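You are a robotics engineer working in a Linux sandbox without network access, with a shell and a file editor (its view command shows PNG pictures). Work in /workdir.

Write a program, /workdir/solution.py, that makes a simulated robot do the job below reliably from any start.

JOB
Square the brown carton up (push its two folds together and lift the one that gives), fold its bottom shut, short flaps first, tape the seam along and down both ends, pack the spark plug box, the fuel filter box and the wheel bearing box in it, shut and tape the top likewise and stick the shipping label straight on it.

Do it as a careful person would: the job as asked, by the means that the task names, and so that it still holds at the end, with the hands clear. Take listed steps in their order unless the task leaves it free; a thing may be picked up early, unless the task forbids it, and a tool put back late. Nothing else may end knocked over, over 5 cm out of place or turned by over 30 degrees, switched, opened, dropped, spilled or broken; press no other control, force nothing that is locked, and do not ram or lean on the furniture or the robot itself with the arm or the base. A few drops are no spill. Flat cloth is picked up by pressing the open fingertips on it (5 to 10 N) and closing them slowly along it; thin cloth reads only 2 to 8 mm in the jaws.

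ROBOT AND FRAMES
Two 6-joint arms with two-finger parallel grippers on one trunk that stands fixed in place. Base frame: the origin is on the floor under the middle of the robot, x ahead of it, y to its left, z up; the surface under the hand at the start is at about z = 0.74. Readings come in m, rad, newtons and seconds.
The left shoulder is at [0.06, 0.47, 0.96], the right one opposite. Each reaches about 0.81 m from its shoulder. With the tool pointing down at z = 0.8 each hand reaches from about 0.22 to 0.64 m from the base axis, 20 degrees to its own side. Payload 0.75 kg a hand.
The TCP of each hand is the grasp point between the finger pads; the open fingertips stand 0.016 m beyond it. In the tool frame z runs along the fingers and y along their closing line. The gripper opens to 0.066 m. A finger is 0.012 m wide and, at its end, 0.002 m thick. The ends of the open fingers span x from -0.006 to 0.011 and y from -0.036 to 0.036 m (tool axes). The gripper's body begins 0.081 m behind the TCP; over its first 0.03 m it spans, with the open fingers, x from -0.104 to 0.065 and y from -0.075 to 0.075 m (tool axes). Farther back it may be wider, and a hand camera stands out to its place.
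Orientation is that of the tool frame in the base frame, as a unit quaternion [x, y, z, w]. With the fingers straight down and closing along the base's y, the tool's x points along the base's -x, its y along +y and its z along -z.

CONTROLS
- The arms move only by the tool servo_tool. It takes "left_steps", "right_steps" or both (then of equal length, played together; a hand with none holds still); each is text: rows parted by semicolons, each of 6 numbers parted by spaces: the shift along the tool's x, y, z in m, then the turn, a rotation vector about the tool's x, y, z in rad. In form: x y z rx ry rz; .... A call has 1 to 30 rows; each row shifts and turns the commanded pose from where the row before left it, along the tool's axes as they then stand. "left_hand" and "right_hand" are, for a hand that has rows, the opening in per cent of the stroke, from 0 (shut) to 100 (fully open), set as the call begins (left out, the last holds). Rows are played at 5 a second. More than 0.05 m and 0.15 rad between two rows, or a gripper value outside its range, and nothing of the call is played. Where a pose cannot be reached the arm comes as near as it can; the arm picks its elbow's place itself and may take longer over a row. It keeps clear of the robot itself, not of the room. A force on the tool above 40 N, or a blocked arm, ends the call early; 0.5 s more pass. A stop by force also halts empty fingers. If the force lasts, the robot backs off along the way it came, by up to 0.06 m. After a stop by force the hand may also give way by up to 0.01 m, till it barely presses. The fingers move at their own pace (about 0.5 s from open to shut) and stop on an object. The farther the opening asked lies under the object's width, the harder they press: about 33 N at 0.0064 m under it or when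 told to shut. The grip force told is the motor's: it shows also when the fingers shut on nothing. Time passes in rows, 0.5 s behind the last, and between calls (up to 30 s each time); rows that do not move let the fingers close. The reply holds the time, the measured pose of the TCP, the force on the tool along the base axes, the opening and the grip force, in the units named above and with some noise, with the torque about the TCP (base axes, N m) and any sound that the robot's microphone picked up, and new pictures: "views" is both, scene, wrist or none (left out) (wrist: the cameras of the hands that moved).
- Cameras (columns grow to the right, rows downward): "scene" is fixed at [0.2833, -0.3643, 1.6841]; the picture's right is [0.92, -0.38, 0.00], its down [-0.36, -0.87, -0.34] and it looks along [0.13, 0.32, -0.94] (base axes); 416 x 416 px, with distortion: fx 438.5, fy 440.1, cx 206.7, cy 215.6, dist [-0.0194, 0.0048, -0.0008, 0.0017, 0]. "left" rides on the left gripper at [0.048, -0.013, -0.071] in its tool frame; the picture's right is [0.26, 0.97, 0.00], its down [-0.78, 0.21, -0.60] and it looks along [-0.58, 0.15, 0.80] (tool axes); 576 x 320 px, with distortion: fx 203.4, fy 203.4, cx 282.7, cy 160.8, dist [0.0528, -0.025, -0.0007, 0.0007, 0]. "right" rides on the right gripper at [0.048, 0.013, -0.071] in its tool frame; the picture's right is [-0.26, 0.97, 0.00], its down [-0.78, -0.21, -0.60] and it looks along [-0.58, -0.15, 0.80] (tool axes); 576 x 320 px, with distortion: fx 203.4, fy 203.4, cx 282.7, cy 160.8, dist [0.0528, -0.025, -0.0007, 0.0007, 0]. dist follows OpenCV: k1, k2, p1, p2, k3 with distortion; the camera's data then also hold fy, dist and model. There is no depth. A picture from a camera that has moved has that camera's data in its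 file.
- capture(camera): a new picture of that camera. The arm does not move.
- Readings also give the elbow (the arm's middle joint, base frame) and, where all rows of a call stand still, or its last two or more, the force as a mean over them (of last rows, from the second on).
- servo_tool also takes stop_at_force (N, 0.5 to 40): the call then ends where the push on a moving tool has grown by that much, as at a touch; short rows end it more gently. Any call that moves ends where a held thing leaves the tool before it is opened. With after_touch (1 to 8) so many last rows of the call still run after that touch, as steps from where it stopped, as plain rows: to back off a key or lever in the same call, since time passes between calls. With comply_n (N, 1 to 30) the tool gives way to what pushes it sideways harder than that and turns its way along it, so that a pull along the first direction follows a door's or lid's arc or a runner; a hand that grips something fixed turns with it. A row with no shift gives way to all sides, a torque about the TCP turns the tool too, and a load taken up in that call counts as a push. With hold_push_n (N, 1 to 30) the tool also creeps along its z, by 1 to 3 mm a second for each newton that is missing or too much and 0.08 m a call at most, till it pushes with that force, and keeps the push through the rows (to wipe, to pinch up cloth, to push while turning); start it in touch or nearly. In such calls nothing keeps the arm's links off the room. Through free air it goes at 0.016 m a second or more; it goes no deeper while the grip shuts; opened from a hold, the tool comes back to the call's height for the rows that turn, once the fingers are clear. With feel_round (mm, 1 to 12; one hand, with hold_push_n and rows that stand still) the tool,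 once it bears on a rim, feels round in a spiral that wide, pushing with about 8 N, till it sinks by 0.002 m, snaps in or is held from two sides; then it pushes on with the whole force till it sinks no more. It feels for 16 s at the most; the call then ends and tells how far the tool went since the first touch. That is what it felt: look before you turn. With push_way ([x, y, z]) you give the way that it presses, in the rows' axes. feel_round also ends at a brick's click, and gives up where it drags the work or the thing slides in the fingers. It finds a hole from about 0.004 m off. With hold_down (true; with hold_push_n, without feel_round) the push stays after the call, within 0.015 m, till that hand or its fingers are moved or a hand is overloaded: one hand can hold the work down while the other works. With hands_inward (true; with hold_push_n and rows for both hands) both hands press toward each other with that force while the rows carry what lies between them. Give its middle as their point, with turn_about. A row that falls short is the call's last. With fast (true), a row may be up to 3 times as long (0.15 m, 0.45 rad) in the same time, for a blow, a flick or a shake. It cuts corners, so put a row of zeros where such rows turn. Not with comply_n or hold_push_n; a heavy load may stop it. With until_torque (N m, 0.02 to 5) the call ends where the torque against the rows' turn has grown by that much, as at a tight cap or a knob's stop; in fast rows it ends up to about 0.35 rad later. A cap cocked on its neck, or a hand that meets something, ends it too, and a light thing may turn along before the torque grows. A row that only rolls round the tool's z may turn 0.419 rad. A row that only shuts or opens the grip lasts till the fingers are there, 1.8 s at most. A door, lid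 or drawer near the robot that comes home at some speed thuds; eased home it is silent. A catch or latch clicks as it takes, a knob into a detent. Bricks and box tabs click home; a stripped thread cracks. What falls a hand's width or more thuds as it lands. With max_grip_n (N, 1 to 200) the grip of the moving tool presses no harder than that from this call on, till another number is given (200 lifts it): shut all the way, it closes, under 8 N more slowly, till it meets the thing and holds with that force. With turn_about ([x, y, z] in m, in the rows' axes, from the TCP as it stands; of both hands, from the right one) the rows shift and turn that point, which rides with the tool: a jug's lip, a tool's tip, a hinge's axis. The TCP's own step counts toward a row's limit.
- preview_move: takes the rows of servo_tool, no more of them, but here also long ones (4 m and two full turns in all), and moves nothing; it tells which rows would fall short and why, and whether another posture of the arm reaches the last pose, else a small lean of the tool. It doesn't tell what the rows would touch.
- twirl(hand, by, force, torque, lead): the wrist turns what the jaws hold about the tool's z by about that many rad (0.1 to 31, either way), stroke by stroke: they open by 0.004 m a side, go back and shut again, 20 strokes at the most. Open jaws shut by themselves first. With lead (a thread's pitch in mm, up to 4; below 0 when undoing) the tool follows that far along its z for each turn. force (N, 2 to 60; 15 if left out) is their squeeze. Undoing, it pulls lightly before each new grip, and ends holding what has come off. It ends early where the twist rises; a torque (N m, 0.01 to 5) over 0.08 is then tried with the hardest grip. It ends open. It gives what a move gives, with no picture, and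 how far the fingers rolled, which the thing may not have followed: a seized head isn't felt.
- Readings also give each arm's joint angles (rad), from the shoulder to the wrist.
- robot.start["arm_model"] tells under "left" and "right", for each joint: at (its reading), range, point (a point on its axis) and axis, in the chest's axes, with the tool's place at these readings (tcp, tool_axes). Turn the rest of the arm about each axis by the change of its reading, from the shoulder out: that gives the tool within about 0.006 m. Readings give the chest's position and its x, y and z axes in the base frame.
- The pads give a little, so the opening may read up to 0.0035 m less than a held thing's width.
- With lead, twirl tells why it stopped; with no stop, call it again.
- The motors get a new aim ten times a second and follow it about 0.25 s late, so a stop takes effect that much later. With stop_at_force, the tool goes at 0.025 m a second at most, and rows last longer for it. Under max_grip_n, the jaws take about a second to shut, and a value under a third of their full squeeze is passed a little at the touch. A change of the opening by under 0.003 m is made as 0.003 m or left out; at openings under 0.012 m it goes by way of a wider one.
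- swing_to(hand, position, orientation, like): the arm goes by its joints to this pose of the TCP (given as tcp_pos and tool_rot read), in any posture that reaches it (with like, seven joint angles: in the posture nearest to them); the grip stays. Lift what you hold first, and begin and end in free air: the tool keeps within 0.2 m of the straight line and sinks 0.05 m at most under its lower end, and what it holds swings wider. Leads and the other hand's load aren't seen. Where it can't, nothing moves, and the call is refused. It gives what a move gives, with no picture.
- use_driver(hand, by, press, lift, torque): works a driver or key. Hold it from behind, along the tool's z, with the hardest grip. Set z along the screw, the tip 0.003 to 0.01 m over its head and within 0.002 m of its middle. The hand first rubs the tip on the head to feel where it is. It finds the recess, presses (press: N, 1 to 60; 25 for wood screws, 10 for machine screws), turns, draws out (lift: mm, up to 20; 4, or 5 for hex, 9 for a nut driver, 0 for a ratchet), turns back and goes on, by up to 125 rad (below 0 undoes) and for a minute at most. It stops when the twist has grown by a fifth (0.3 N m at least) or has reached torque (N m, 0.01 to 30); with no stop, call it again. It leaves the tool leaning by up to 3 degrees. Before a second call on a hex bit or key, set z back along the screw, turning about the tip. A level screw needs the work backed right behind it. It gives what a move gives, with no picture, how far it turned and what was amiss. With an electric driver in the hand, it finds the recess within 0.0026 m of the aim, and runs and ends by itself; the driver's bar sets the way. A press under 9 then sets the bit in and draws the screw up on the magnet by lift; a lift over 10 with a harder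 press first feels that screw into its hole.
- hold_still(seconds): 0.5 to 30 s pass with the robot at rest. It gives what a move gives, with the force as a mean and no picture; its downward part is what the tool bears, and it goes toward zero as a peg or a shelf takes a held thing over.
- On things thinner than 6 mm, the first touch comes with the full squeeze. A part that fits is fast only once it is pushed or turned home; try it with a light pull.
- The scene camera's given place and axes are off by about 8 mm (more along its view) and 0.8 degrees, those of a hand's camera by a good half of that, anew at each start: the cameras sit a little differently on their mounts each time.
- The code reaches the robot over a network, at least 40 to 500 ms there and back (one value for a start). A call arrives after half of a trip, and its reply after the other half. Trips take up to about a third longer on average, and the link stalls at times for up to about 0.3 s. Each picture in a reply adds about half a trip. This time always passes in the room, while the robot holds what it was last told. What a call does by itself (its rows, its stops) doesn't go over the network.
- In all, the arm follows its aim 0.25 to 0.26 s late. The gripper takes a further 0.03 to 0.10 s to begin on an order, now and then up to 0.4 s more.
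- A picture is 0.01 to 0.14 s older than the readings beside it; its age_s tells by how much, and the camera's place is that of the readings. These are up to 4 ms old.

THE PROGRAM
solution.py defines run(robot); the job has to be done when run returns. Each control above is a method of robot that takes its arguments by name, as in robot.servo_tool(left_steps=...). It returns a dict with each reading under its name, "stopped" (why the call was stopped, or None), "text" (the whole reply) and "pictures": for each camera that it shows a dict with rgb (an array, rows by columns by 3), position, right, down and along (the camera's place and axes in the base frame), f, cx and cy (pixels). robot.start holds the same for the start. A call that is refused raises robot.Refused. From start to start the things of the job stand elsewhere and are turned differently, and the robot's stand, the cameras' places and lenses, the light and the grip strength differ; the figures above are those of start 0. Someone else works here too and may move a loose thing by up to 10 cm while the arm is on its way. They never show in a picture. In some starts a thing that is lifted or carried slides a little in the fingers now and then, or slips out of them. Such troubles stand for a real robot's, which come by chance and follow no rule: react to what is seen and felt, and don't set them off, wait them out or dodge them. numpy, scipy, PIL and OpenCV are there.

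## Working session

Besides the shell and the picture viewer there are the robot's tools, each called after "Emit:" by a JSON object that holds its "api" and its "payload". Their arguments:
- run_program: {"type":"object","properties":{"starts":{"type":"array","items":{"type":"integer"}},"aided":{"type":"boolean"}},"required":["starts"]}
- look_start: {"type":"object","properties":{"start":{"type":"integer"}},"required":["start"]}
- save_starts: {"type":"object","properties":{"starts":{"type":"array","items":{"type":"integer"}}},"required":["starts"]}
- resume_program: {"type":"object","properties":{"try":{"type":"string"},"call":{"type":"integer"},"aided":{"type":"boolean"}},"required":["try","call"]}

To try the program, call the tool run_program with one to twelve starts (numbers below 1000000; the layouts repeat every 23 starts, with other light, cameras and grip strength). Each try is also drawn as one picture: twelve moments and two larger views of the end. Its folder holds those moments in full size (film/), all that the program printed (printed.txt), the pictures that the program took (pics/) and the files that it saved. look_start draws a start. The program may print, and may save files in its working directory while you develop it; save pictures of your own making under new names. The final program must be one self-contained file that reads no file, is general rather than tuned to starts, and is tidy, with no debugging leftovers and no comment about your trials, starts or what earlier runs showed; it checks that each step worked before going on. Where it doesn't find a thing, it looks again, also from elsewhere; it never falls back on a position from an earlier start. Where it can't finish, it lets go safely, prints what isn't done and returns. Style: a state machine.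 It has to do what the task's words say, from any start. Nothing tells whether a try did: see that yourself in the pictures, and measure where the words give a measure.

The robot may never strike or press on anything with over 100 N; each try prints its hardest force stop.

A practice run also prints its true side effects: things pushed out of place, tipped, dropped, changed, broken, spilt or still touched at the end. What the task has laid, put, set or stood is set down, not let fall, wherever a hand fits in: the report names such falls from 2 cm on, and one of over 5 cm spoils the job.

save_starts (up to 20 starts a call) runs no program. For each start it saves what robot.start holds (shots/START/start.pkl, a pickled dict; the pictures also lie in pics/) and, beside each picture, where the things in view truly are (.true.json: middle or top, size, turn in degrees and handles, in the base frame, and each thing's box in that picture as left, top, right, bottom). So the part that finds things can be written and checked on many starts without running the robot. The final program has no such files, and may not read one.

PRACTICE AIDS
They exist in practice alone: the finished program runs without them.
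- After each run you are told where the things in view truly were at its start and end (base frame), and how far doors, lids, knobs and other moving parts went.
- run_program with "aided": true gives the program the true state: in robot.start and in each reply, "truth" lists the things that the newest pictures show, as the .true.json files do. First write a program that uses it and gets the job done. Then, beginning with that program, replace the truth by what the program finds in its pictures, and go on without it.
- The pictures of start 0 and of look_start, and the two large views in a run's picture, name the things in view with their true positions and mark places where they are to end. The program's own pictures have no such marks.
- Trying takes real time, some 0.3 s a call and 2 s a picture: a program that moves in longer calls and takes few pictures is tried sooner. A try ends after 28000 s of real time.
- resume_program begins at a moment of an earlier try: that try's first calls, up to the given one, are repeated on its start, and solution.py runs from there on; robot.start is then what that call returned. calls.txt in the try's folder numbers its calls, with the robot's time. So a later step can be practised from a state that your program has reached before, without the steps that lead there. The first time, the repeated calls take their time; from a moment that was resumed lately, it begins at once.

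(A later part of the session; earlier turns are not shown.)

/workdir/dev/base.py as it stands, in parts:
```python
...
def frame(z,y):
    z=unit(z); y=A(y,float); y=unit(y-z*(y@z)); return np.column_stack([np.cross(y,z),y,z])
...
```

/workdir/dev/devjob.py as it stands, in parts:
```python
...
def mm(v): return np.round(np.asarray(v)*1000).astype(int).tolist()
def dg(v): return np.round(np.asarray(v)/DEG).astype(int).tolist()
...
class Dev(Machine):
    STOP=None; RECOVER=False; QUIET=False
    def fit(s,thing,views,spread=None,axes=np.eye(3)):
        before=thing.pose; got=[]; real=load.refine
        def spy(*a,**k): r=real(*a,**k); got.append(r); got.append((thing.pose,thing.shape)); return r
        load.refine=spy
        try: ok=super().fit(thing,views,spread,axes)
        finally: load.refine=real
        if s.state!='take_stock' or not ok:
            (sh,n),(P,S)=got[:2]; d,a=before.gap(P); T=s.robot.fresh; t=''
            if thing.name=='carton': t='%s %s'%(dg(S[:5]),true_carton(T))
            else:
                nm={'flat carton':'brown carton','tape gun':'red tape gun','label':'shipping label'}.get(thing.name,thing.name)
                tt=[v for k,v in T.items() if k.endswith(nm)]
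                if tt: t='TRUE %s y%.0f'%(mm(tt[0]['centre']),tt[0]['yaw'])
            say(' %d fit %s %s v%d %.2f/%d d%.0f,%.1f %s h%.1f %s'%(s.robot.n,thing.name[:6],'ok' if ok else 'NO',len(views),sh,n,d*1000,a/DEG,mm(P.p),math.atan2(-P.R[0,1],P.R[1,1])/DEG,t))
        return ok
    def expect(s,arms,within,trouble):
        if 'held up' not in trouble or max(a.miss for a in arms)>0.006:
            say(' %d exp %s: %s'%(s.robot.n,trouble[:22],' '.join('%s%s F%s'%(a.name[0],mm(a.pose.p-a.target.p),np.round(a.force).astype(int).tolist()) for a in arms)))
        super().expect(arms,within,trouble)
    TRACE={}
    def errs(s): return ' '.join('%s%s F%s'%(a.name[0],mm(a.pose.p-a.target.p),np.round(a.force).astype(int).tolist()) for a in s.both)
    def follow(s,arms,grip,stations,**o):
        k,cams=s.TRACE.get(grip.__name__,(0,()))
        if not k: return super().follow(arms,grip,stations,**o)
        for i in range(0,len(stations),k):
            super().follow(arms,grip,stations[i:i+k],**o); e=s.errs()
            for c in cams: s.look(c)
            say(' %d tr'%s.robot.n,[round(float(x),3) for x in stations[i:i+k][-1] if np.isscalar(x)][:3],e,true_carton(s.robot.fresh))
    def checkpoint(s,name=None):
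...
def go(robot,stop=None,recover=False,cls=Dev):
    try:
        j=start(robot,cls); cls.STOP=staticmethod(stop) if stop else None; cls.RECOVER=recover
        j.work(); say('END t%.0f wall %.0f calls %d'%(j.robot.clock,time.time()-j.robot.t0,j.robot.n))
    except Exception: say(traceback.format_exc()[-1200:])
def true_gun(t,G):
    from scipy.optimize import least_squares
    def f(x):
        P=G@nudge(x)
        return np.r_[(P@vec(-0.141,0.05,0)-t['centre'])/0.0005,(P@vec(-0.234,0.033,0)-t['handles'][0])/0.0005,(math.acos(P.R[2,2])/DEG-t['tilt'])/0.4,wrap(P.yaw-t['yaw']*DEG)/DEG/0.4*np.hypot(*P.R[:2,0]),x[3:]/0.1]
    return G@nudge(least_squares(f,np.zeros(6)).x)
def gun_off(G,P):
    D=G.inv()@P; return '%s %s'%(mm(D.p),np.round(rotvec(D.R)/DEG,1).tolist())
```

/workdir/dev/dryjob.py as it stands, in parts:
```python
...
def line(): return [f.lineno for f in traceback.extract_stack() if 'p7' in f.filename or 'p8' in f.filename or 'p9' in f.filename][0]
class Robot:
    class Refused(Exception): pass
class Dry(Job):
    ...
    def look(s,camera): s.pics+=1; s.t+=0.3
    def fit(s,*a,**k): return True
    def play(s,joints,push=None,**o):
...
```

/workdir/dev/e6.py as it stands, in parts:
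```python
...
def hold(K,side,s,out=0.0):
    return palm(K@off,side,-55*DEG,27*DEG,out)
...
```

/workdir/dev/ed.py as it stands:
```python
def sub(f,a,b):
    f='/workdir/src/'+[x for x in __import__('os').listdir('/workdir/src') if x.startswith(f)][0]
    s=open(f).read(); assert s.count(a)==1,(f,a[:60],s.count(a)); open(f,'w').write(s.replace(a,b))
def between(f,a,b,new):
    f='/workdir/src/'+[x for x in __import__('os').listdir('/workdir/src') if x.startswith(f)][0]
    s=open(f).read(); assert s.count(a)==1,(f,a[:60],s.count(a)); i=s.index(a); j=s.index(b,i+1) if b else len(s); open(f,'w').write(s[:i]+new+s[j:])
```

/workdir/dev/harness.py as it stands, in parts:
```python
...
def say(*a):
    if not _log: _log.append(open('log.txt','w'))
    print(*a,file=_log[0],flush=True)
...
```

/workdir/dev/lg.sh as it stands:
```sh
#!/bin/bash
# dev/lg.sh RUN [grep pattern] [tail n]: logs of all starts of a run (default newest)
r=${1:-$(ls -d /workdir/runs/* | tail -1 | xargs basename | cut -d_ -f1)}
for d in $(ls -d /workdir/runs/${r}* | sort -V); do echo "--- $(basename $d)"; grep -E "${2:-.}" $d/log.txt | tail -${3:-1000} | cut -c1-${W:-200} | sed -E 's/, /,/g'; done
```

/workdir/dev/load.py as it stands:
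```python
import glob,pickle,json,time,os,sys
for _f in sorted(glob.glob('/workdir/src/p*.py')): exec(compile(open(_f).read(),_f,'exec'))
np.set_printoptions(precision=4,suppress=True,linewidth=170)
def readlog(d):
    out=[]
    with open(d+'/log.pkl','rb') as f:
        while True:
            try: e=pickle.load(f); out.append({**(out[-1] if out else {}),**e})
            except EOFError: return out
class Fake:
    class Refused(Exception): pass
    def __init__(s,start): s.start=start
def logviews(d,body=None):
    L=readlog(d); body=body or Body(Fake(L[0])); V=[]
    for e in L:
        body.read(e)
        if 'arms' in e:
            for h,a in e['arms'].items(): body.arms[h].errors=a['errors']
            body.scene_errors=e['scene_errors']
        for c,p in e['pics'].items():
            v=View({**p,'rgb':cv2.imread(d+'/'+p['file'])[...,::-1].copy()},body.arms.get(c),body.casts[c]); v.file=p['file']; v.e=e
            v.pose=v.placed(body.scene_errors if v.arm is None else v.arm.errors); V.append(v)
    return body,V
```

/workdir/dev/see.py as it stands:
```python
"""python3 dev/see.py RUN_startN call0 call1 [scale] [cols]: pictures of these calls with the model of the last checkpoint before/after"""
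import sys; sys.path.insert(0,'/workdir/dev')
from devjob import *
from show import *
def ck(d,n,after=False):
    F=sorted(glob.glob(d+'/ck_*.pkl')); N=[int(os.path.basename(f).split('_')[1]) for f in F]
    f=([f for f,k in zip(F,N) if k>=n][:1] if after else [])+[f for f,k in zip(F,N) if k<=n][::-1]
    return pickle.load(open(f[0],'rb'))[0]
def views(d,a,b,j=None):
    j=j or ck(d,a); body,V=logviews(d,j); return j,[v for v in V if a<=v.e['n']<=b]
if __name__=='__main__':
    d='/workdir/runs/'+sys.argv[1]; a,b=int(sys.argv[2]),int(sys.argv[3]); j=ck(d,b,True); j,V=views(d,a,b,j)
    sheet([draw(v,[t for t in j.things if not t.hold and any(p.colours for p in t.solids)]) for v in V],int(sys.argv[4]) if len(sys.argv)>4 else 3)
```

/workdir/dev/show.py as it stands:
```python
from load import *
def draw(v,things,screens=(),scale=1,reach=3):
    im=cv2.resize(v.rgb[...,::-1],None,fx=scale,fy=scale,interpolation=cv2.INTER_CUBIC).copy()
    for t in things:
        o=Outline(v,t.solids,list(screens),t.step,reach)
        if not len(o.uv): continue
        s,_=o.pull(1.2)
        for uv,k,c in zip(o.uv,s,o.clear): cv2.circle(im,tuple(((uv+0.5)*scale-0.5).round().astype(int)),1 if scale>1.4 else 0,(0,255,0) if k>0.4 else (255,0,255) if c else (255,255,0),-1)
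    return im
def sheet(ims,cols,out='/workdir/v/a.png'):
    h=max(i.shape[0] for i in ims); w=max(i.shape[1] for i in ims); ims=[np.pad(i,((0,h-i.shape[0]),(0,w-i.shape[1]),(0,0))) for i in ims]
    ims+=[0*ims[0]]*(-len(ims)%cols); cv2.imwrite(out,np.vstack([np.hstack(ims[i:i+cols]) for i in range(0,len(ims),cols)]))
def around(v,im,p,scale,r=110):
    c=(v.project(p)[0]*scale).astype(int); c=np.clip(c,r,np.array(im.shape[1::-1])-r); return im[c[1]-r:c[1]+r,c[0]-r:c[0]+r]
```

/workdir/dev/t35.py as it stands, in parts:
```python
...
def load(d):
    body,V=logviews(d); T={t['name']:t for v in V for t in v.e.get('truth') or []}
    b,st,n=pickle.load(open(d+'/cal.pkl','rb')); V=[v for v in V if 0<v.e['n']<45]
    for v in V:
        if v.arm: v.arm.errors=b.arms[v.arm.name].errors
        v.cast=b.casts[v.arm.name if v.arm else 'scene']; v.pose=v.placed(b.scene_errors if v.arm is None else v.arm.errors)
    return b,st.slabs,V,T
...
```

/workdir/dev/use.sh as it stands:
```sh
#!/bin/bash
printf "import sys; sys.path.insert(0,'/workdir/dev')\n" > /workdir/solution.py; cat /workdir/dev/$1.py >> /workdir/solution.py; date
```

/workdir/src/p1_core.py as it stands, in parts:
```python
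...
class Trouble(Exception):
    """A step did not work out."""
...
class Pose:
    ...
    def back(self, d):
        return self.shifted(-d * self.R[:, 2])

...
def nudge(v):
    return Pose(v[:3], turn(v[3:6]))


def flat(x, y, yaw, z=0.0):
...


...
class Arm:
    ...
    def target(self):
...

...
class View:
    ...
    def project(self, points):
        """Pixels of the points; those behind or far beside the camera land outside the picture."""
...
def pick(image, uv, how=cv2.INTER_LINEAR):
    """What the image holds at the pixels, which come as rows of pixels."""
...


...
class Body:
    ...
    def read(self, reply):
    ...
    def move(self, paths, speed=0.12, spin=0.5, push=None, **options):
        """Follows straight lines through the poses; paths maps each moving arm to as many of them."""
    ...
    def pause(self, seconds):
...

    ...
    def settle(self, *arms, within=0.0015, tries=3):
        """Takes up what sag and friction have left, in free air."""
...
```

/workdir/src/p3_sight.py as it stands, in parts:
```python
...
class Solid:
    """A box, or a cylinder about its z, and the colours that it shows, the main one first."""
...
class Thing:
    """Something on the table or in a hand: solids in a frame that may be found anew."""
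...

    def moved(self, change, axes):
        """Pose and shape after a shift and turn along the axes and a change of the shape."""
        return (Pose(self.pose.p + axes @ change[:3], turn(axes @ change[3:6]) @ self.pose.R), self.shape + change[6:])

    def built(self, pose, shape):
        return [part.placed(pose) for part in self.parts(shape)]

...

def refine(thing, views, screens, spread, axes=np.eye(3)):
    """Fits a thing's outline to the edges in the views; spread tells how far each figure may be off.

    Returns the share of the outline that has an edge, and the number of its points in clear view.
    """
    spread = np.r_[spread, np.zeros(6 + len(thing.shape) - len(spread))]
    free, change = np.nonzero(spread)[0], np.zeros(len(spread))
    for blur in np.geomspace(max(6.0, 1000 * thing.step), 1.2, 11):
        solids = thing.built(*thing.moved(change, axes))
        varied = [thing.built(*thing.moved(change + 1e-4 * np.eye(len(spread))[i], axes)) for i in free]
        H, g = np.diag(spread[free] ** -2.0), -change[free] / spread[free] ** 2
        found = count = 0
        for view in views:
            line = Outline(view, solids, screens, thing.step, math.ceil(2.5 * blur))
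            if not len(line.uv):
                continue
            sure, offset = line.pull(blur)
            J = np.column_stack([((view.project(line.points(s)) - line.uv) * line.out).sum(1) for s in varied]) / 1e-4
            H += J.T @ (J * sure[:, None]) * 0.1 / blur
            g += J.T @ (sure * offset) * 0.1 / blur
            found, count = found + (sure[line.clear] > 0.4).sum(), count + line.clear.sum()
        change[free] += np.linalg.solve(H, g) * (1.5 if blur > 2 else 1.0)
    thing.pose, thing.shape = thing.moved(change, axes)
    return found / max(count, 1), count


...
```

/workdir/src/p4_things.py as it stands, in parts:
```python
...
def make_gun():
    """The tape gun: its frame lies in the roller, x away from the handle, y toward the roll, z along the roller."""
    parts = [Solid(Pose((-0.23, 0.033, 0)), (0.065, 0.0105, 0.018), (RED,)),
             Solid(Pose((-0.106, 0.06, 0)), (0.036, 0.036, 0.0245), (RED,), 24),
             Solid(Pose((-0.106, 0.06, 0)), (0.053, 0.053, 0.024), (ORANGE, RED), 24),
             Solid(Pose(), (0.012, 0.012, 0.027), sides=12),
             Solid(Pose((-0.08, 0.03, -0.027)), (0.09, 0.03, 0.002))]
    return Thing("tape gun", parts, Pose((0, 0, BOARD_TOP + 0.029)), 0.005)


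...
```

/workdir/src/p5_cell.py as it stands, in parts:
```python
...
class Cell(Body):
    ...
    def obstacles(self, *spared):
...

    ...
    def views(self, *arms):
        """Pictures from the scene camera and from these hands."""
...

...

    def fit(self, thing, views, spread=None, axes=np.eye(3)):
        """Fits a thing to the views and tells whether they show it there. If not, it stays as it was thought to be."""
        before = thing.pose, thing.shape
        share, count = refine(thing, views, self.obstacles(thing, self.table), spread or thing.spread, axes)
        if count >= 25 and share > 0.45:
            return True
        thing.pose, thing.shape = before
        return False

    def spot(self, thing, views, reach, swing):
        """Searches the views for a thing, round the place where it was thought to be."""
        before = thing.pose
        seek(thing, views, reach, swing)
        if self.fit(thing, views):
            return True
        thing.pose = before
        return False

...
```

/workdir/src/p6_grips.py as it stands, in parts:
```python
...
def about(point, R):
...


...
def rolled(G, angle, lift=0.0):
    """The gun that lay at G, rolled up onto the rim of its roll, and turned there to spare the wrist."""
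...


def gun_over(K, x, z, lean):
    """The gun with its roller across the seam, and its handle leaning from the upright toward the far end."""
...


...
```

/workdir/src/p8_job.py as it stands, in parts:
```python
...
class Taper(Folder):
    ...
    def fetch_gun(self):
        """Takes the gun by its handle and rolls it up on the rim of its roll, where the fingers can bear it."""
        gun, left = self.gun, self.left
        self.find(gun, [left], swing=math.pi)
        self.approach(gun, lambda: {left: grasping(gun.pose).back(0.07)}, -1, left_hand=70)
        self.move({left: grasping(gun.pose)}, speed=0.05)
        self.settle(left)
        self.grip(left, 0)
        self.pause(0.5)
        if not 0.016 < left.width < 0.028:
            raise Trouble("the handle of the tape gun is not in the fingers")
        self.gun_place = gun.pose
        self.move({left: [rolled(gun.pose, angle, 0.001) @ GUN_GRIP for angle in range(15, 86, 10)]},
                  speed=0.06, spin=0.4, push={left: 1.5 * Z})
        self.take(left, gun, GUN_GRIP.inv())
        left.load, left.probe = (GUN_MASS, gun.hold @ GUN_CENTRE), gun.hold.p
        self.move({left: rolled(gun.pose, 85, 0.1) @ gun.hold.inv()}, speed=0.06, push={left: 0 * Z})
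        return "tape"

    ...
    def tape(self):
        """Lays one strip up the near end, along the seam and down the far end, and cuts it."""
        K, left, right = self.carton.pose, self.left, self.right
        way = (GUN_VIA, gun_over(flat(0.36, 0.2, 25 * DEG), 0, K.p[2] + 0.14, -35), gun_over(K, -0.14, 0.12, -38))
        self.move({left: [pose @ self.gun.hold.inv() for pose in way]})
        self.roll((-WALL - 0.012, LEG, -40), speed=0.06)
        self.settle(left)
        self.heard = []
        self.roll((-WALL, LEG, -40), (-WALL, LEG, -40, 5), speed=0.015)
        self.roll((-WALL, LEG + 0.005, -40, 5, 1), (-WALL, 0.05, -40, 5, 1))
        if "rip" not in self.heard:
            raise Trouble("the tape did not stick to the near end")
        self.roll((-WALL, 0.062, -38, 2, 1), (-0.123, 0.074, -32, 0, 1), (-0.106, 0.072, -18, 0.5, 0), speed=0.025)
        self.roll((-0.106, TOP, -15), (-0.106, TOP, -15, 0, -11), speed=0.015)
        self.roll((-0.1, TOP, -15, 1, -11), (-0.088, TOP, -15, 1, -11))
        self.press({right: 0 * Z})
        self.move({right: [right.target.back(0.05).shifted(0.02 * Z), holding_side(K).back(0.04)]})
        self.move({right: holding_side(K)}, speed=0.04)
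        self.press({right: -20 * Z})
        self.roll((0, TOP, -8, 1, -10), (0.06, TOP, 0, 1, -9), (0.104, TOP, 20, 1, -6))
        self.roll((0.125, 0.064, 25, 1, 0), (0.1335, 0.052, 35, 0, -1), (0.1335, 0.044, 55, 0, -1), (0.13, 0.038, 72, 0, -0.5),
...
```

View /workdir/v/a.png

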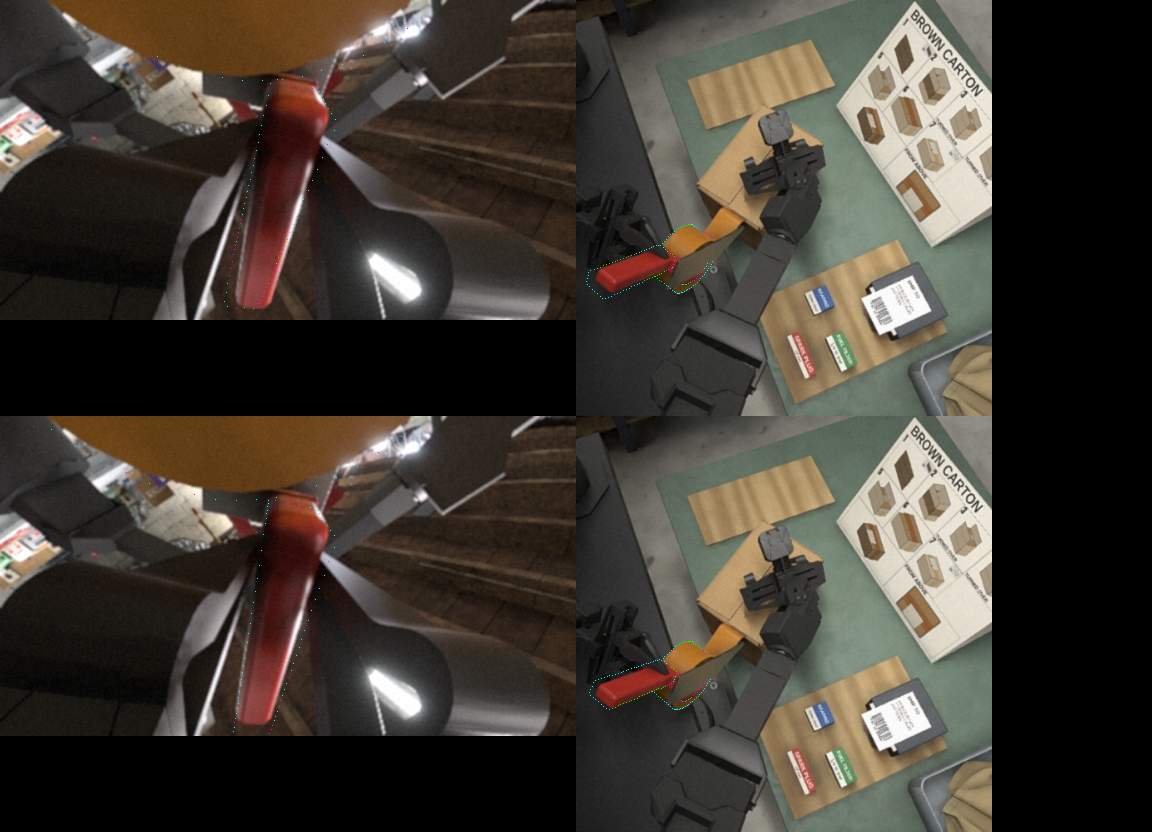

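```bash
cd /workdir/dev && python3 - <<'E'
from ed import *
between('p3','    def moved(','    def built(','''    def moved(self, change, frame):
        """Pose and shape after a shift and turn in the frame and a change of the shape."""
        return frame @ nudge(change) @ frame.inv() @ self.pose, self.shape + change[6:]

''')
s=open('/workdir/src/p3_sight.py').read()
s=s.replace('def refine(thing, views, screens, spread, axes=np.eye(3)):','def refine(thing, views, screens, spread, frame):').replace(', axes)',', frame)').replace('spread tells how far each figure may be off.','spread tells how far each figure may be off in the frame.')
open('/workdir/src/p3_sight.py','w').write(s)
sub('p5','def fit(self, thing, views, spread=None, axes=np.eye(3)):','def fit(self, thing, views):')
sub('p5','spread or thing.spread, axes)','thing.spread, Pose(thing.pose.p))')
sub('p5','''    def spot(self''','''    def gauge(self, arm, spread):
        """Looks how the thing in a hand sits between the fingers."""
        thing = arm.held
        thing.pose = arm.pose @ thing.hold
        refine(thing, self.views(arm), self.obstacles(self.table), spread, arm.pose.back(-0.01))
        thing.hold = arm.pose.inv() @ thing.pose

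    def spot(self''')
sub('p8',"rolled(gun.pose, angle, 0.001) @ GUN_GRIP","rolled(gun.pose, angle, -0.003 * cos(angle)) @ GUN_GRIP")
E
cd ..; sed -i 's/def fit(s,thing,views,spread=None,axes=np.eye(3)):/def fit(s,thing,views):/; s/super().fit(thing,views,spread,axes)/super().fit(thing,views)/' dev/devjob.py
cat > dev/f6.py <<'E'
from devjob import *
class E(Dev):
    def tape(s):
        K,left=s.carton.pose,s.left
        for pose in (None,GUN_VIA, gun_over(flat(0.36, 0.2, 25 * DEG), 0, K.p[2] + 0.14, -35), gun_over(K, -0.14, 0.12, -38),gun_over(K, -0.14, 0.03, -38)):
            if pose: s.move({left:pose@s.gun.hold.inv()})
            s.pause(0.5); s.views(left); G=left.pose@s.gun.hold; t=s.robot.fresh.get('red tape gun')
            say(s.robot.n,t and gun_off(G,true_gun(t,G)))
def run(robot): go(robot,lambda s:s.state in('lay_down',),cls=E)
E
dev/use.sh f6
```

```text
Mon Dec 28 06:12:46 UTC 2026
```

Emit:
{"api": "resume_program", "payload": {"try": "089_start0", "call": 178, "aided": true}}

```text
start 0: the program ran to its end; ended at 279 s after 36 calls; force stops 0; side effects: pk gun is still touched; pk carton back bottom is still touched; pk carton front bottom is still touched; pk gun does not stay where it was left; picture: runs/090_start0/film.png
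truly, at the start (base frame, m): spark plug box middle [0.336, -0.331, 0.759], turned -89.0 degrees; brown carton inside top [0.417, 0.081, 0.818], turned -82.0 degrees; fuel filter box middle [0.412, -0.354, 0.763], turned -89.0 degrees; wheel bearing box middle [0.414, -0.244, 0.758], turned -89.0 degrees; shipping label middle [0.541, -0.316, 0.821], turned -89.0 degrees; brown carton left bottom flap middle [0.372, 0.11, 0.748], turned to 0.0 degrees (shut 90.0, open 0.0); brown carton front bottom flap middle [0.373, 0.075, 0.742], turned to 0.0 degrees (shut 90.0, open 0.0); spares board middle [0.46, -0.298, 0.743], turned -89.0 degrees; label feeder middle [0.567, -0.316, 0.783], turned -89.0 degrees; brown carton left wall middle [0.456, 0.121, 0.748], turned to 2.0 degrees (shut 90.0, open 0.0); brown carton back bottom flap middle [0.393, -0.074, 0.751], turned to 0.0 degrees (shut 90.0, open 0.0); brown carton back wall middle [0.481, -0.062, 0.751], turned to 178.0 degrees (shut 90.0, open 0.0); brown carton left top flap middle [0.541, 0.132, 0.748], turned to 0.0 degrees (shut 90.0, open 0.0); brown carton front top flap middle [0.549, 0.098, 0.742], turned to 0.0 degrees (shut 90.0, open 0.0); brown carton back top flap middle [0.569, -0.05, 0.751], turned to 0.0 degrees (shut 90.0, open 0.0); red tape gun middle [0.501, 0.325, 0.775], turned 0.0 degrees
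truly, at the end (base frame, m): brown carton middle [0.354, 0.089, 0.866], turned -146.0 degrees; spark plug box middle [0.336, -0.331, 0.759], turned -89.0 degrees; brown carton inside top [0.397, 0.025, 0.911], turned -146.0 degrees; fuel filter box middle [0.412, -0.354, 0.763], turned -89.0 degrees; wheel bearing box middle [0.414, -0.244, 0.758], turned -89.0 degrees; shipping label middle [0.541, -0.316, 0.821], turned -89.0 degrees; brown carton back bottom flap middle [0.413, -0.01, 0.917], turned to 90.3 degrees (shut 90.0, open 0.0); brown carton front bottom flap middle [0.376, 0.058, 0.917], turned to 90.3 degrees (shut 90.0, open 0.0); brown carton left bottom flap middle [0.455, 0.066, 0.913], turned to 90.0 degrees (shut 90.0, open 0.0); red tape gun middle [0.173, -0.133, 0.98], turned 27.0 degrees; brown carton right bottom flap middle [0.334, -0.019, 0.913], turned to 90.1 degrees (shut 90.0, open 0.0); brown carton back wall middle [0.434, -0.042, 0.866], turned to 92.6 degrees (shut 90.0, open 0.0); brown carton right wall middle [0.301, -0.039, 0.866], turned to 87.4 degrees (shut 90.0, open 0.0); brown carton right top flap middle [0.301, -0.038, 0.782], turned to 0.2 degrees (shut 90.0, open 0.0); tape gun board middle [0.503, 0.325, 0.743], turned -90.0 degrees; carton leaflet middle [0.77, -0.011, 0.873], turned -84.0 degrees
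truly, parts that move: brown carton left bottom flap turns from 90 (shut) to 0 (open) degrees: 0 at the start, 0 to 90 on the way, 90 at the end; brown carton front bottom flap turns from 90 (shut) to 0 (open) degrees: 0 at the start, -20 to 90.3 on the way, 90.3 at the end; brown carton left wall turns from 90 (shut) to 0 (open) degrees: 2 at the start, 2 to 91.1 on the way, 87.4 at the end; brown carton back bottom flap turns from 90 (shut) to 0 (open) degrees: 0 at the start, -22.9 to 90.3 on the way, 90.3 at the end; brown carton back wall turns from 90 (shut) to 0 (open) degrees: 178 at the start, 88.9 to 178 on the way, 92.6 at the end; brown carton left top flap turns from 90 (shut) to 0 (open) degrees: 0 at the start, 0 to 0 on the way, 0 at the end; brown carton front top flap turns from 90 (shut) to 0 (open) degrees: 0 at the start, -1.3 to 0.5 on the way, 0.4 at the end; brown carton back top flap turns from 90 (shut) to 0 (open) degrees: 0 at the start, 0 to 2.9 on the way, 1.2 at the end
```

```bash
cd /workdir && dev/lg.sh "" . 70; cat > dev/t62.py <<'E'
import sys; sys.path.insert(0,'/workdir/dev')
from see import *
d='/workdir/runs/'+sys.argv[1]; a,b=int(sys.argv[2]),int(sys.argv[3]); j,V=views(d,a,b,ck(d,b))
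gun=j.gun; out=[]; hold=GUN_GRIP.inv()
for vs in zip(V[::2],V[1::2]):
    j.read(vs[1].e); T=j.left.pose; G=T@hold
    t=[t for t in vs[1].e['truth'] if t['name']=='red tape gun']; print('true',t and gun_off(G,true_gun(t[0],G)))
    for w in (vs[:1],vs[1:],vs):
        gun.pose=G; r=refine(gun,w,[],(0.004,0.002,0.004,0.02,0.1,0.02),T.back(-0.01)); print('   %d %.2f/%d'%(len(w),*r),gun_off(G,gun.pose))
    out+=[draw(v,[gun]) for v in vs]
sheet(out,4)
E
python3 dev/t62.py 090_start0 192 230
```

```text
--- 090_start0
RESUMED (np.float64(0.0),'089_start0','ck_178_fetch_gun.pkl')
== fetch_gun bottom call 178 t234
 181 fit tape g ok v2 0.61/211 d0,0.1 [642,274,775] h0.1 TRUE [501,325,775] y0
 187 fit tape g ok v2 0.66/220 d2,0.1 [642,276,775] h0.2 TRUE [501,325,775] y0
== tape bottom call 195 t261
198 [-3,-1,-18] [0.9,4.7,0.2]
202 [-5,-2,-17] [0.8,4.7,-0.2]
206 [-6,-1,-16] [1.1,4.6,0.0]
210 [-6,-2,-14] [-0.5,4.5,-0.2]
214 [-5,2,-16] [0.9,4.6,0.8]
END t279 wall 74 calls 214
true [-3, -1, -18] [0.9, 4.7, 0.2]
   1 0.12/32 [-2, 0, -5] [-0.1, 1.6, 0.1]
   1 0.78/9 [-3, -1, -12] [-0.1, 3.1, -0.3]
   2 0.25/55 [-3, -1, -13] [-0.2, 3.7, -0.3]
true [-5, -2, -17] [0.8, 4.7, -0.2]
   1 0.49/35 [-1, 2, -11] [-0.1, 3.3, 0.2]
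   1 0.41/22 [-4, 1, -14] [-0.3, 3.2, -0.4]
   2 0.47/60 [-4, 0, -12] [-0.5, 2.9, -0.5]
true [-6, -1, -16] [1.1, 4.6, 0.0]
   1 0.52/29 [-1, 2, -12] [-0.3, 3.1, 0.2]
   1 0.24/21 [-2, 1, -8] [-0.3, 1.9, 0.4]
   2 0.44/50 [-3, 3, -13] [-0.3, 3.0, 0.6]
true [-6, -2, -14] [-0.5, 4.5, -0.2]
   1 0.55/31 [-1, 2, -15] [-0.1, 4.6, 0.3]
   1 0.65/26 [-3, -1, -8] [-0.1, 2.1, -0.0]
   2 0.53/62 [-3, 1, -12] [-0.1, 2.8, 0.4]
true [-5, 2, -16] [0.9, 4.6, 0.8]
   1 0.50/22 [0, 2, -11] [-0.1, 2.8, 0.4]
   1 0.47/34 [-2, 0, -9] [-0.0, 2.2, 0.0]
   2 0.56/50 [-2, 1, -10] [-0.1, 2.2, 0.3]
```

View /workdir/v/a.png

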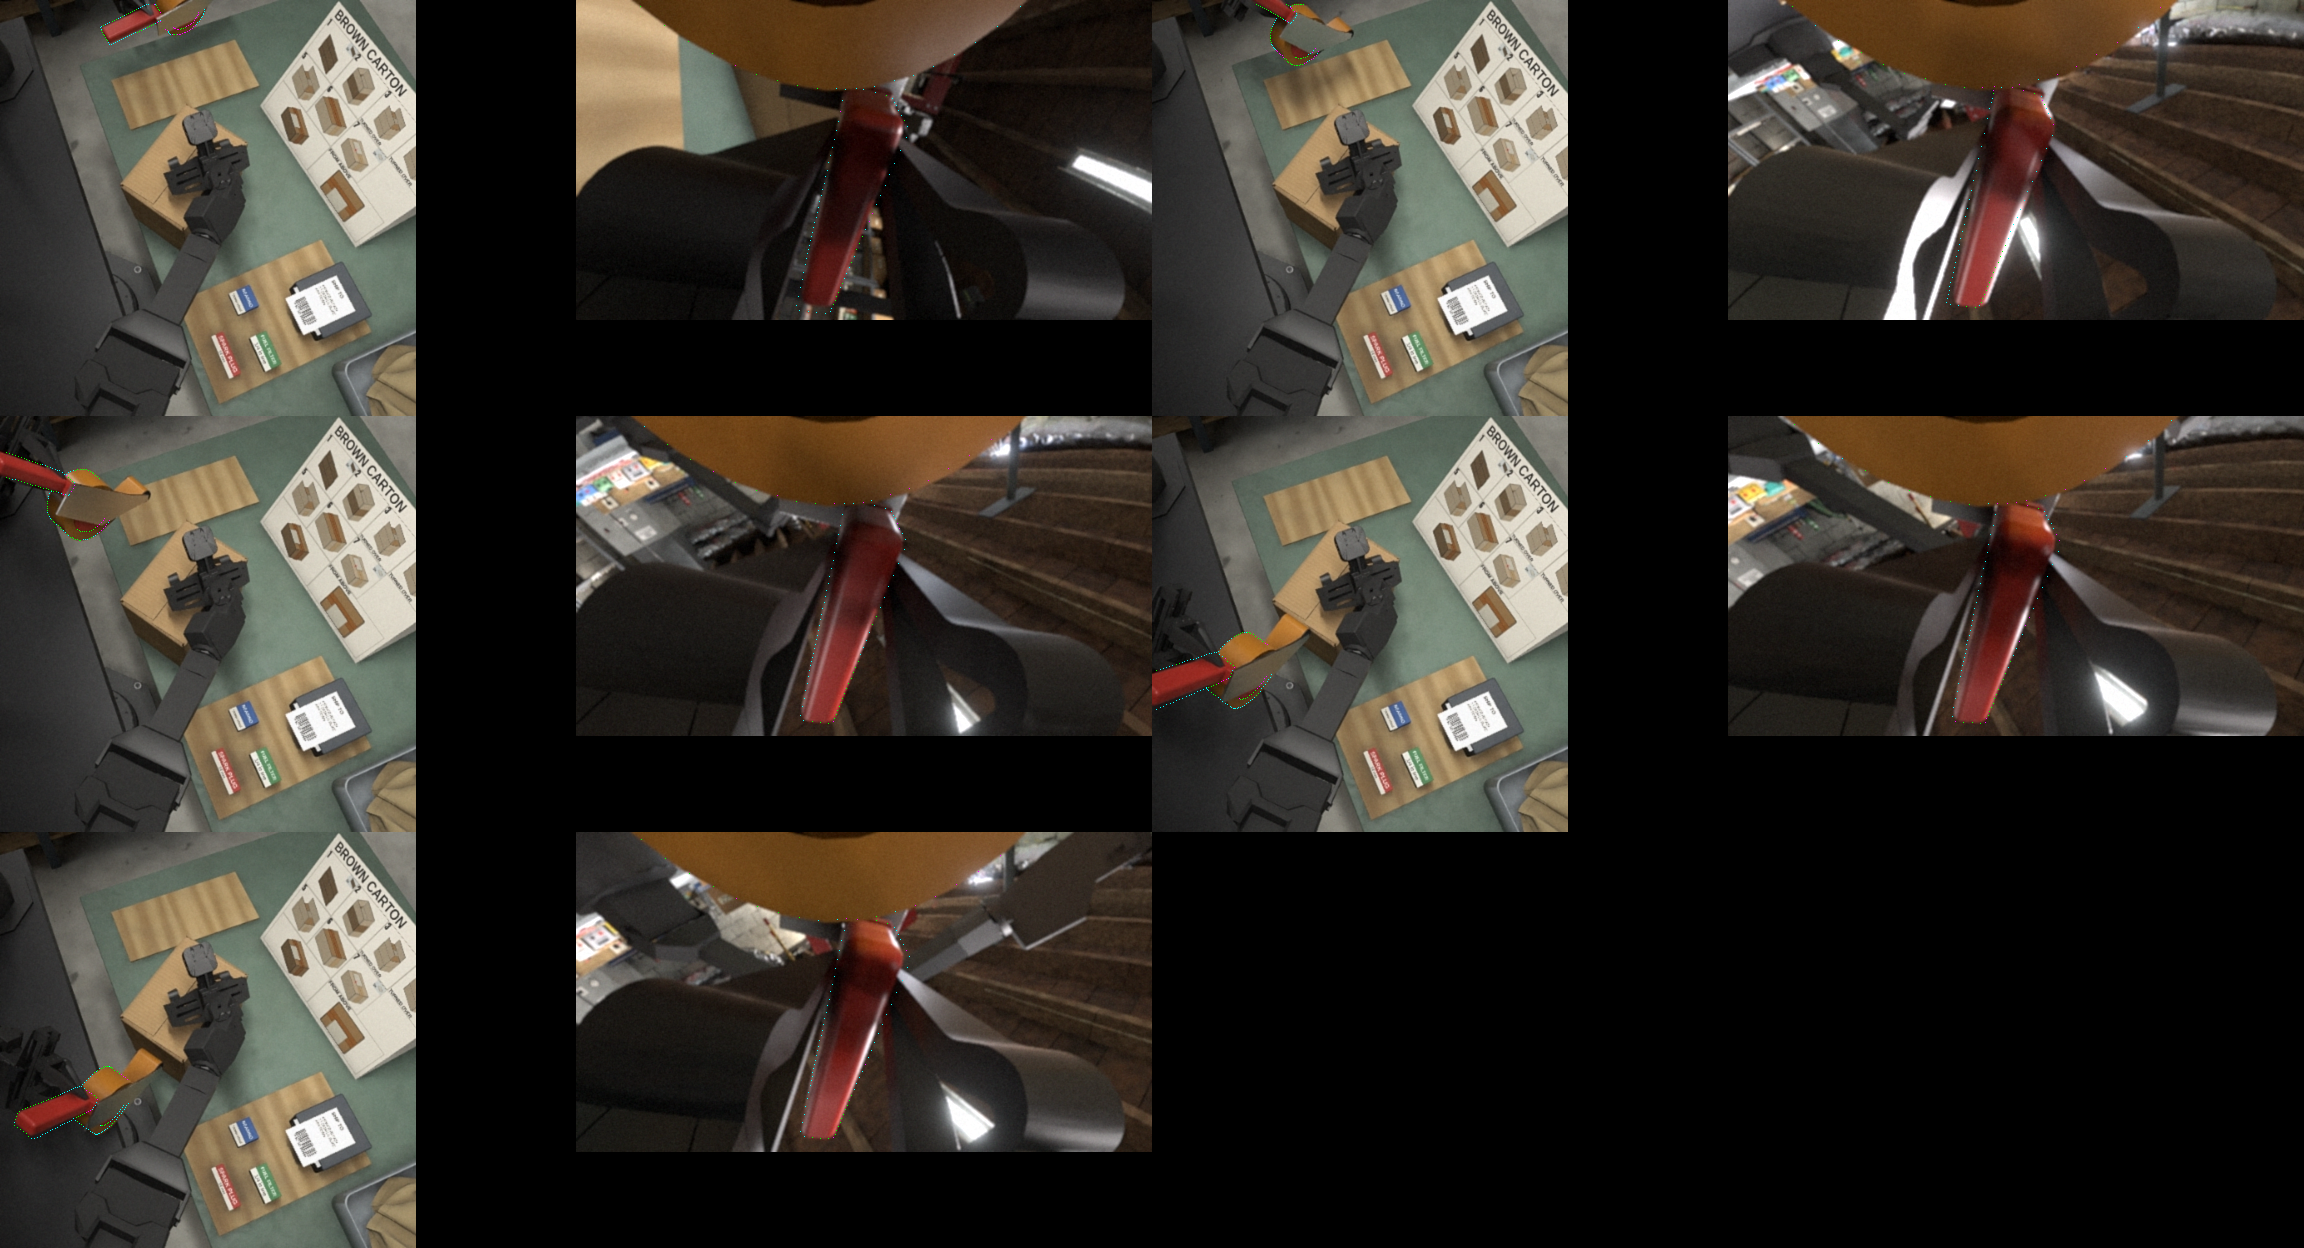

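```bash
cd /workdir && cat > dev/t63.py <<'E'
import sys; sys.path.insert(0,'/workdir/dev')
from see import *
d='/workdir/runs/090_start0'; out=[]
def ortho(v,G,z,axes=(0,1)):
    xs=np.arange(-0.31,0.03,0.0005); ys=np.arange(-0.03,0.125,0.0005); X_,Y_=np.meshgrid(xs,ys)
    P=G@np.stack([X_,Y_,np.full_like(X_,z)],-1); im=pick(np.ascontiguousarray(v.rgb[...,::-1]),v.project(P).reshape(*X_.shape,2),cv2.INTER_CUBIC)
    im=np.clip(255*(im/255.)**0.7,0,255).astype(np.uint8)
    for x in np.arange(-0.3,0.03,0.02):
        for y in np.arange(-0.02,0.125,0.02): cv2.circle(im,(int((x+0.31)*2000),int((y+0.03)*2000)),2 if abs(x)+abs(y)<1e-6 else 1,(255,255,0),-1)
    return im
j,V=views(d,178,215,ck(d,214))
for v in V:
    n=v.e['n']; t=[t for t in v.e['truth'] if t['name']=='red tape gun']
    if n in (201,205): j.read(v.e); G=true_gun(t[0],j.left.pose@GUN_GRIP.inv()); out.append(ortho(v,G,-0.029))
    if n in (181,):
        G=j.gun.pose; out+=[ortho(v,G,0.024),ortho(v,G,-0.025)]
sheet(out,2)
E
python3 dev/t63.py; python3 - <<'E'
import glob,json
for n in range(23):
    for f in glob.glob('/workdir/shots/%d/pics/*scene.json'%n):
        print(n,[round(x,2) for x in json.load(open(f))['position']],end=' ')
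E
```

```text
0 [0.28, -0.36, 1.68] 1 [0.24, -0.03, 1.76] 2 [0.25, 0.21, 1.67] 3 [0.02, 0.05, 2.09] 4 [-0.02, 0.06, 2.04] 5 [0.3, 0.22, 1.72] 6 [0.26, -0.22, 1.68] 7 [0.31, -0.19, 1.72] 8 [0.25, 0.04, 1.72] 9 [0.28, -0.28, 1.68] 10 [0.18, -0.12, 1.76] 11 [0.12, -0.15, 1.7] 12 [0.05, -0.35, 2.01] 13 [0.29, 0.05, 1.74] 14 [0.19, -0.23, 1.67] 15 [0.28, 0.13, 1.68] 16 [0.3, 0.17, 1.67] 17 [0.27, 0.05, 1.75] 18 [0.23, -0.24, 1.69] 19 [0.21, -0.36, 1.73] 20 [0.32, 0.62, 1.33] 21 [0.3, -0.2, 1.72] 22 [0.24, -0.07, 1.71] 
```

View /workdir/v/a.png

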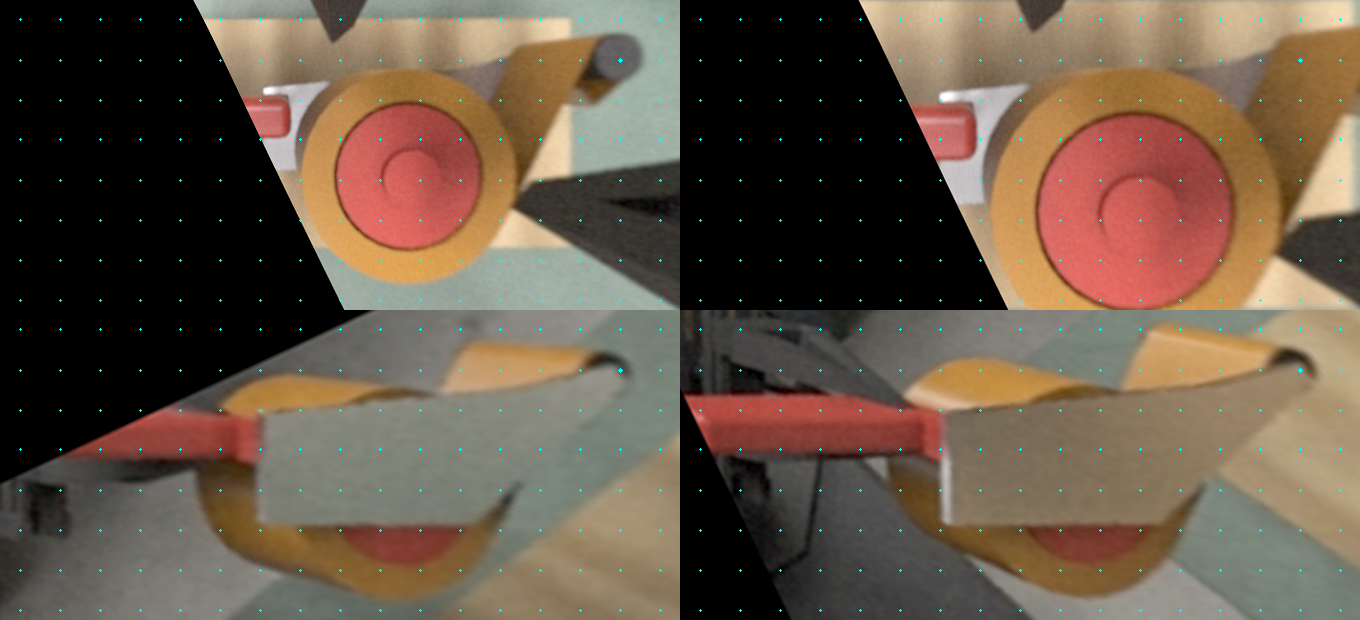

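```bash
cd /workdir/dev && python3 - <<'E'
from ed import *
between('p4','    parts = [Solid(Pose((-0.23','    return Thing("tape gun"','''    parts = [Solid(Pose((-0.2295, 0.033, 0)), (0.0645, 0.0103, 0.016), (RED,)),
             Solid(Pose((-0.106, 0.06, 0)), (0.036, 0.036, 0.0245), (RED,), 24),
             Solid(Pose((-0.106, 0.06, 0)), (0.053, 0.053, 0.024), (ORANGE, RED), 24),
             Solid(flat(-0.033, 0.034, -61 * DEG), (0.045, 0.0003, 0.024), (ORANGE, TAN)),
             Solid(Pose(), (0.012, 0.012, 0.027), sides=12),
             Solid(Pose((-0.124, 0.047, -0.0275)), (0.054, 0.029, 0.0015)),
             Solid(flat(-0.045, 0.028, -32 * DEG, -0.0275), (0.05, 0.016, 0.0015))]
''')
E
cd ..; sed -i 's/^gun=j.gun; out/gun=make_gun(); gun.step=0.003; out/; s/^sheet(out,4)/sheet(out,4) if len(sys.argv)>4 else 0/' dev/t62.py; python3 dev/t62.py 090_start0 192 230;  python3 dev/t62.py 089_start0 200 201
```

```text
true [-3, -1, -18] [0.9, 4.7, 0.2]
   1 0.19/63 [-3, 1, -14] [-0.1, 4.0, 0.0]
   1 0.62/16 [-3, -1, -12] [0.0, 3.2, 0.1]
   2 0.28/82 [-4, -1, -16] [0.0, 4.4, -0.1]
true [-5, -2, -17] [0.8, 4.7, -0.2]
   1 0.49/81 [-1, 2, -12] [0.0, 3.3, 0.0]
   1 0.53/57 [-4, 2, -18] [-0.3, 4.4, 0.0]
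   2 0.47/132 [-4, 1, -16] [-0.3, 4.0, -0.4]
true [-6, -1, -16] [1.1, 4.6, 0.0]
   1 0.59/95 [-2, 0, -15] [-0.3, 4.3, -0.3]
   1 0.36/33 [-3, 3, -13] [-0.8, 3.5, 0.9]
   2 0.48/130 [-4, 2, -16] [-0.1, 4.0, 0.5]
true [-6, -2, -14] [-0.5, 4.5, -0.2]
   1 0.38/71 [-2, 0, -15] [-0.2, 4.4, -0.3]
   1 0.56/55 [-4, 1, -15] [-0.5, 3.9, 0.6]
   2 0.45/125 [-4, 0, -16] [-0.1, 3.9, 0.5]
true [-5, 2, -16] [0.9, 4.6, 0.8]
   1 0.41/64 [-1, 2, -15] [0.1, 3.8, 0.3]
   1 0.41/68 [-4, 6, -22] [-0.2, 5.2, 1.2]
   2 0.45/119 [-3, 1, -15] [-0.2, 3.7, 0.5]
true [0, 11, -16] [0.1, 5.1, 3.8]
   1 0.53/76 [-1, 4, -19] [-0.2, 5.7, 0.9]
   1 0.31/49 [1, 7, -13] [0.2, 3.7, 2.0]
   2 0.44/115 [1, 9, -16] [-0.0, 4.4, 2.5]
```

```bash
cd /workdir/dev && python3 - <<'E'
from ed import *
sub('p4',"Pose((0, 0, BOARD_TOP + 0.029)), 0.005)","Pose((0, 0, BOARD_TOP + 0.029)), 0.004)")
sub('p3',"def refine(thing, views, screens, spread, frame):","def refine(thing, views, screens, spread, frame, blur=6.0):")
sub('p3',"np.geomspace(max(6.0, 1000 * thing.step), 1.2, 11)","np.geomspace(max(blur, 1000 * thing.step), 1.2, 11)")
sub('p5',"spread, arm.pose.back(-0.01))","spread, arm.pose.back(-0.01), 12.0)")
sub('p8','''        self.roll((-WALL - 0.012, LEG, -40), speed=0.06)
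        self.settle(left)
        self.heard = []
        self.roll((-WALL, LEG, -40), (-WALL, LEG, -40, 5), speed=0.015)
        self.roll((-WALL, LEG + 0.005, -40, 5, 1), (-WALL, 0.05, -40, 5, 1))
        if "rip" not in self.heard:
            raise Trouble("the tape did not stick to the near end")
''','''        self.gauge(left, (0.006, 0.002, 0.004, 0.02, 0.1, 0.02))
        left.probe = self.gun.hold.p
        self.roll((-WALL - 0.012, LEG, -40), speed=0.06)
        self.settle(left)
        self.heard = []
        self.roll((-WALL, LEG, -40), speed=0.015)
        for push in (5, 7, 9):
            self.roll(*[(-WALL, LEG, -40, push)] * 3)
            if "rip" in self.heard:
                break
        else:
            raise Trouble("the tape did not stick to the near end")
        self.roll((-WALL, LEG + 0.005, -40, push, 1), (-WALL, 0.05, -40, push, 1))
''')
E
cd ..; python3 - <<'E'
s=open('dev/devjob.py').read()
s=s.replace("    TRACE={}\n","""    def gauge(s,arm,spread):
        before=arm.held.hold; super().gauge(arm,spread); G=arm.pose@before; t=s.robot.fresh.get('red tape gun')
        say(' %d gauge'%s.robot.n,gun_off(G,arm.held.pose),'TRUE',gun_off(G,true_gun(t,G)) if t and arm.held is s.gun else '')
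    def roll(s,*st,**k):
        super().roll(*st,**k); t=s.robot.fresh.get('red tape gun'); K=s.carton.pose; G=s.left.pose@s.gun.hold
        if t: G=true_gun(t,G)
        k=K.inv()@G; say(' %d roll'%s.robot.n,[round(float(x),3) for x in st[-1]],'T' if t else 'm',mm(k.p),'lean %.0f ax %s'%(math.atan2(-k.R[0,0],-k.R[2,0])/DEG,dg(k.R[[0,2],2])),'r',mm(s.right.pose.p-s.right.target.p))
    TRACE={}
""")
open('dev/devjob.py','w').write(s)
E
cat > dev/f1.py <<'E'
from devjob import *
def run(robot): go(robot, lambda s: s.state=='lay_down')
E
dev/use.sh f1; sed -i 's/^    def fit(s,\*a,\*\*k): return True/    def fit(s,*a,**k): return True\n    def gauge(s,arm,sp): arm.held.hold=about(0.01*Z,ry(-PIV*DEG))@GUN_GRIP.inv()/; s/^class Robot:/PIV=float(os.environ.get("PIV",5))\nclass Robot:/' dev/dryjob.py; python3 - <<'E'
import sys; sys.path.insert(0,'/workdir/dev')
from devjob import *
print(gun_off(GUN_GRIP.inv(),about(0.01*Z,ry(-5*DEG))@GUN_GRIP.inv()))
E
python3 dev/dryjob.py 0 15 | grep -E "tape|TROU|gun"
```

```text
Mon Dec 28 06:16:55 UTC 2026
[0, 0, -17] [-0.0, 5.0, 0.0]
fetch_gunb l:room 6(0); l:board 10(0@19); l:tape gu -6(0@26)
tapeb l:carton -2(15@68); :apart 19(0@56); r:carton 0(0@59)
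return_gunb l:board 6(15@83); l:room 4(0); l:tape gu -5(0@85); r:carton 0(0@87)
fetch_gunt l:room 6(0); l:board 10(0@19); l:tape gu -6(0@26)
tapet l:carton -2(0@68); :apart 19(0@56); r:carton -0(15@59)
return_gunt l:board 6(15@83); l:room 4(0); l:tape gu -5(0@85); r:carton 0(0@87)
```

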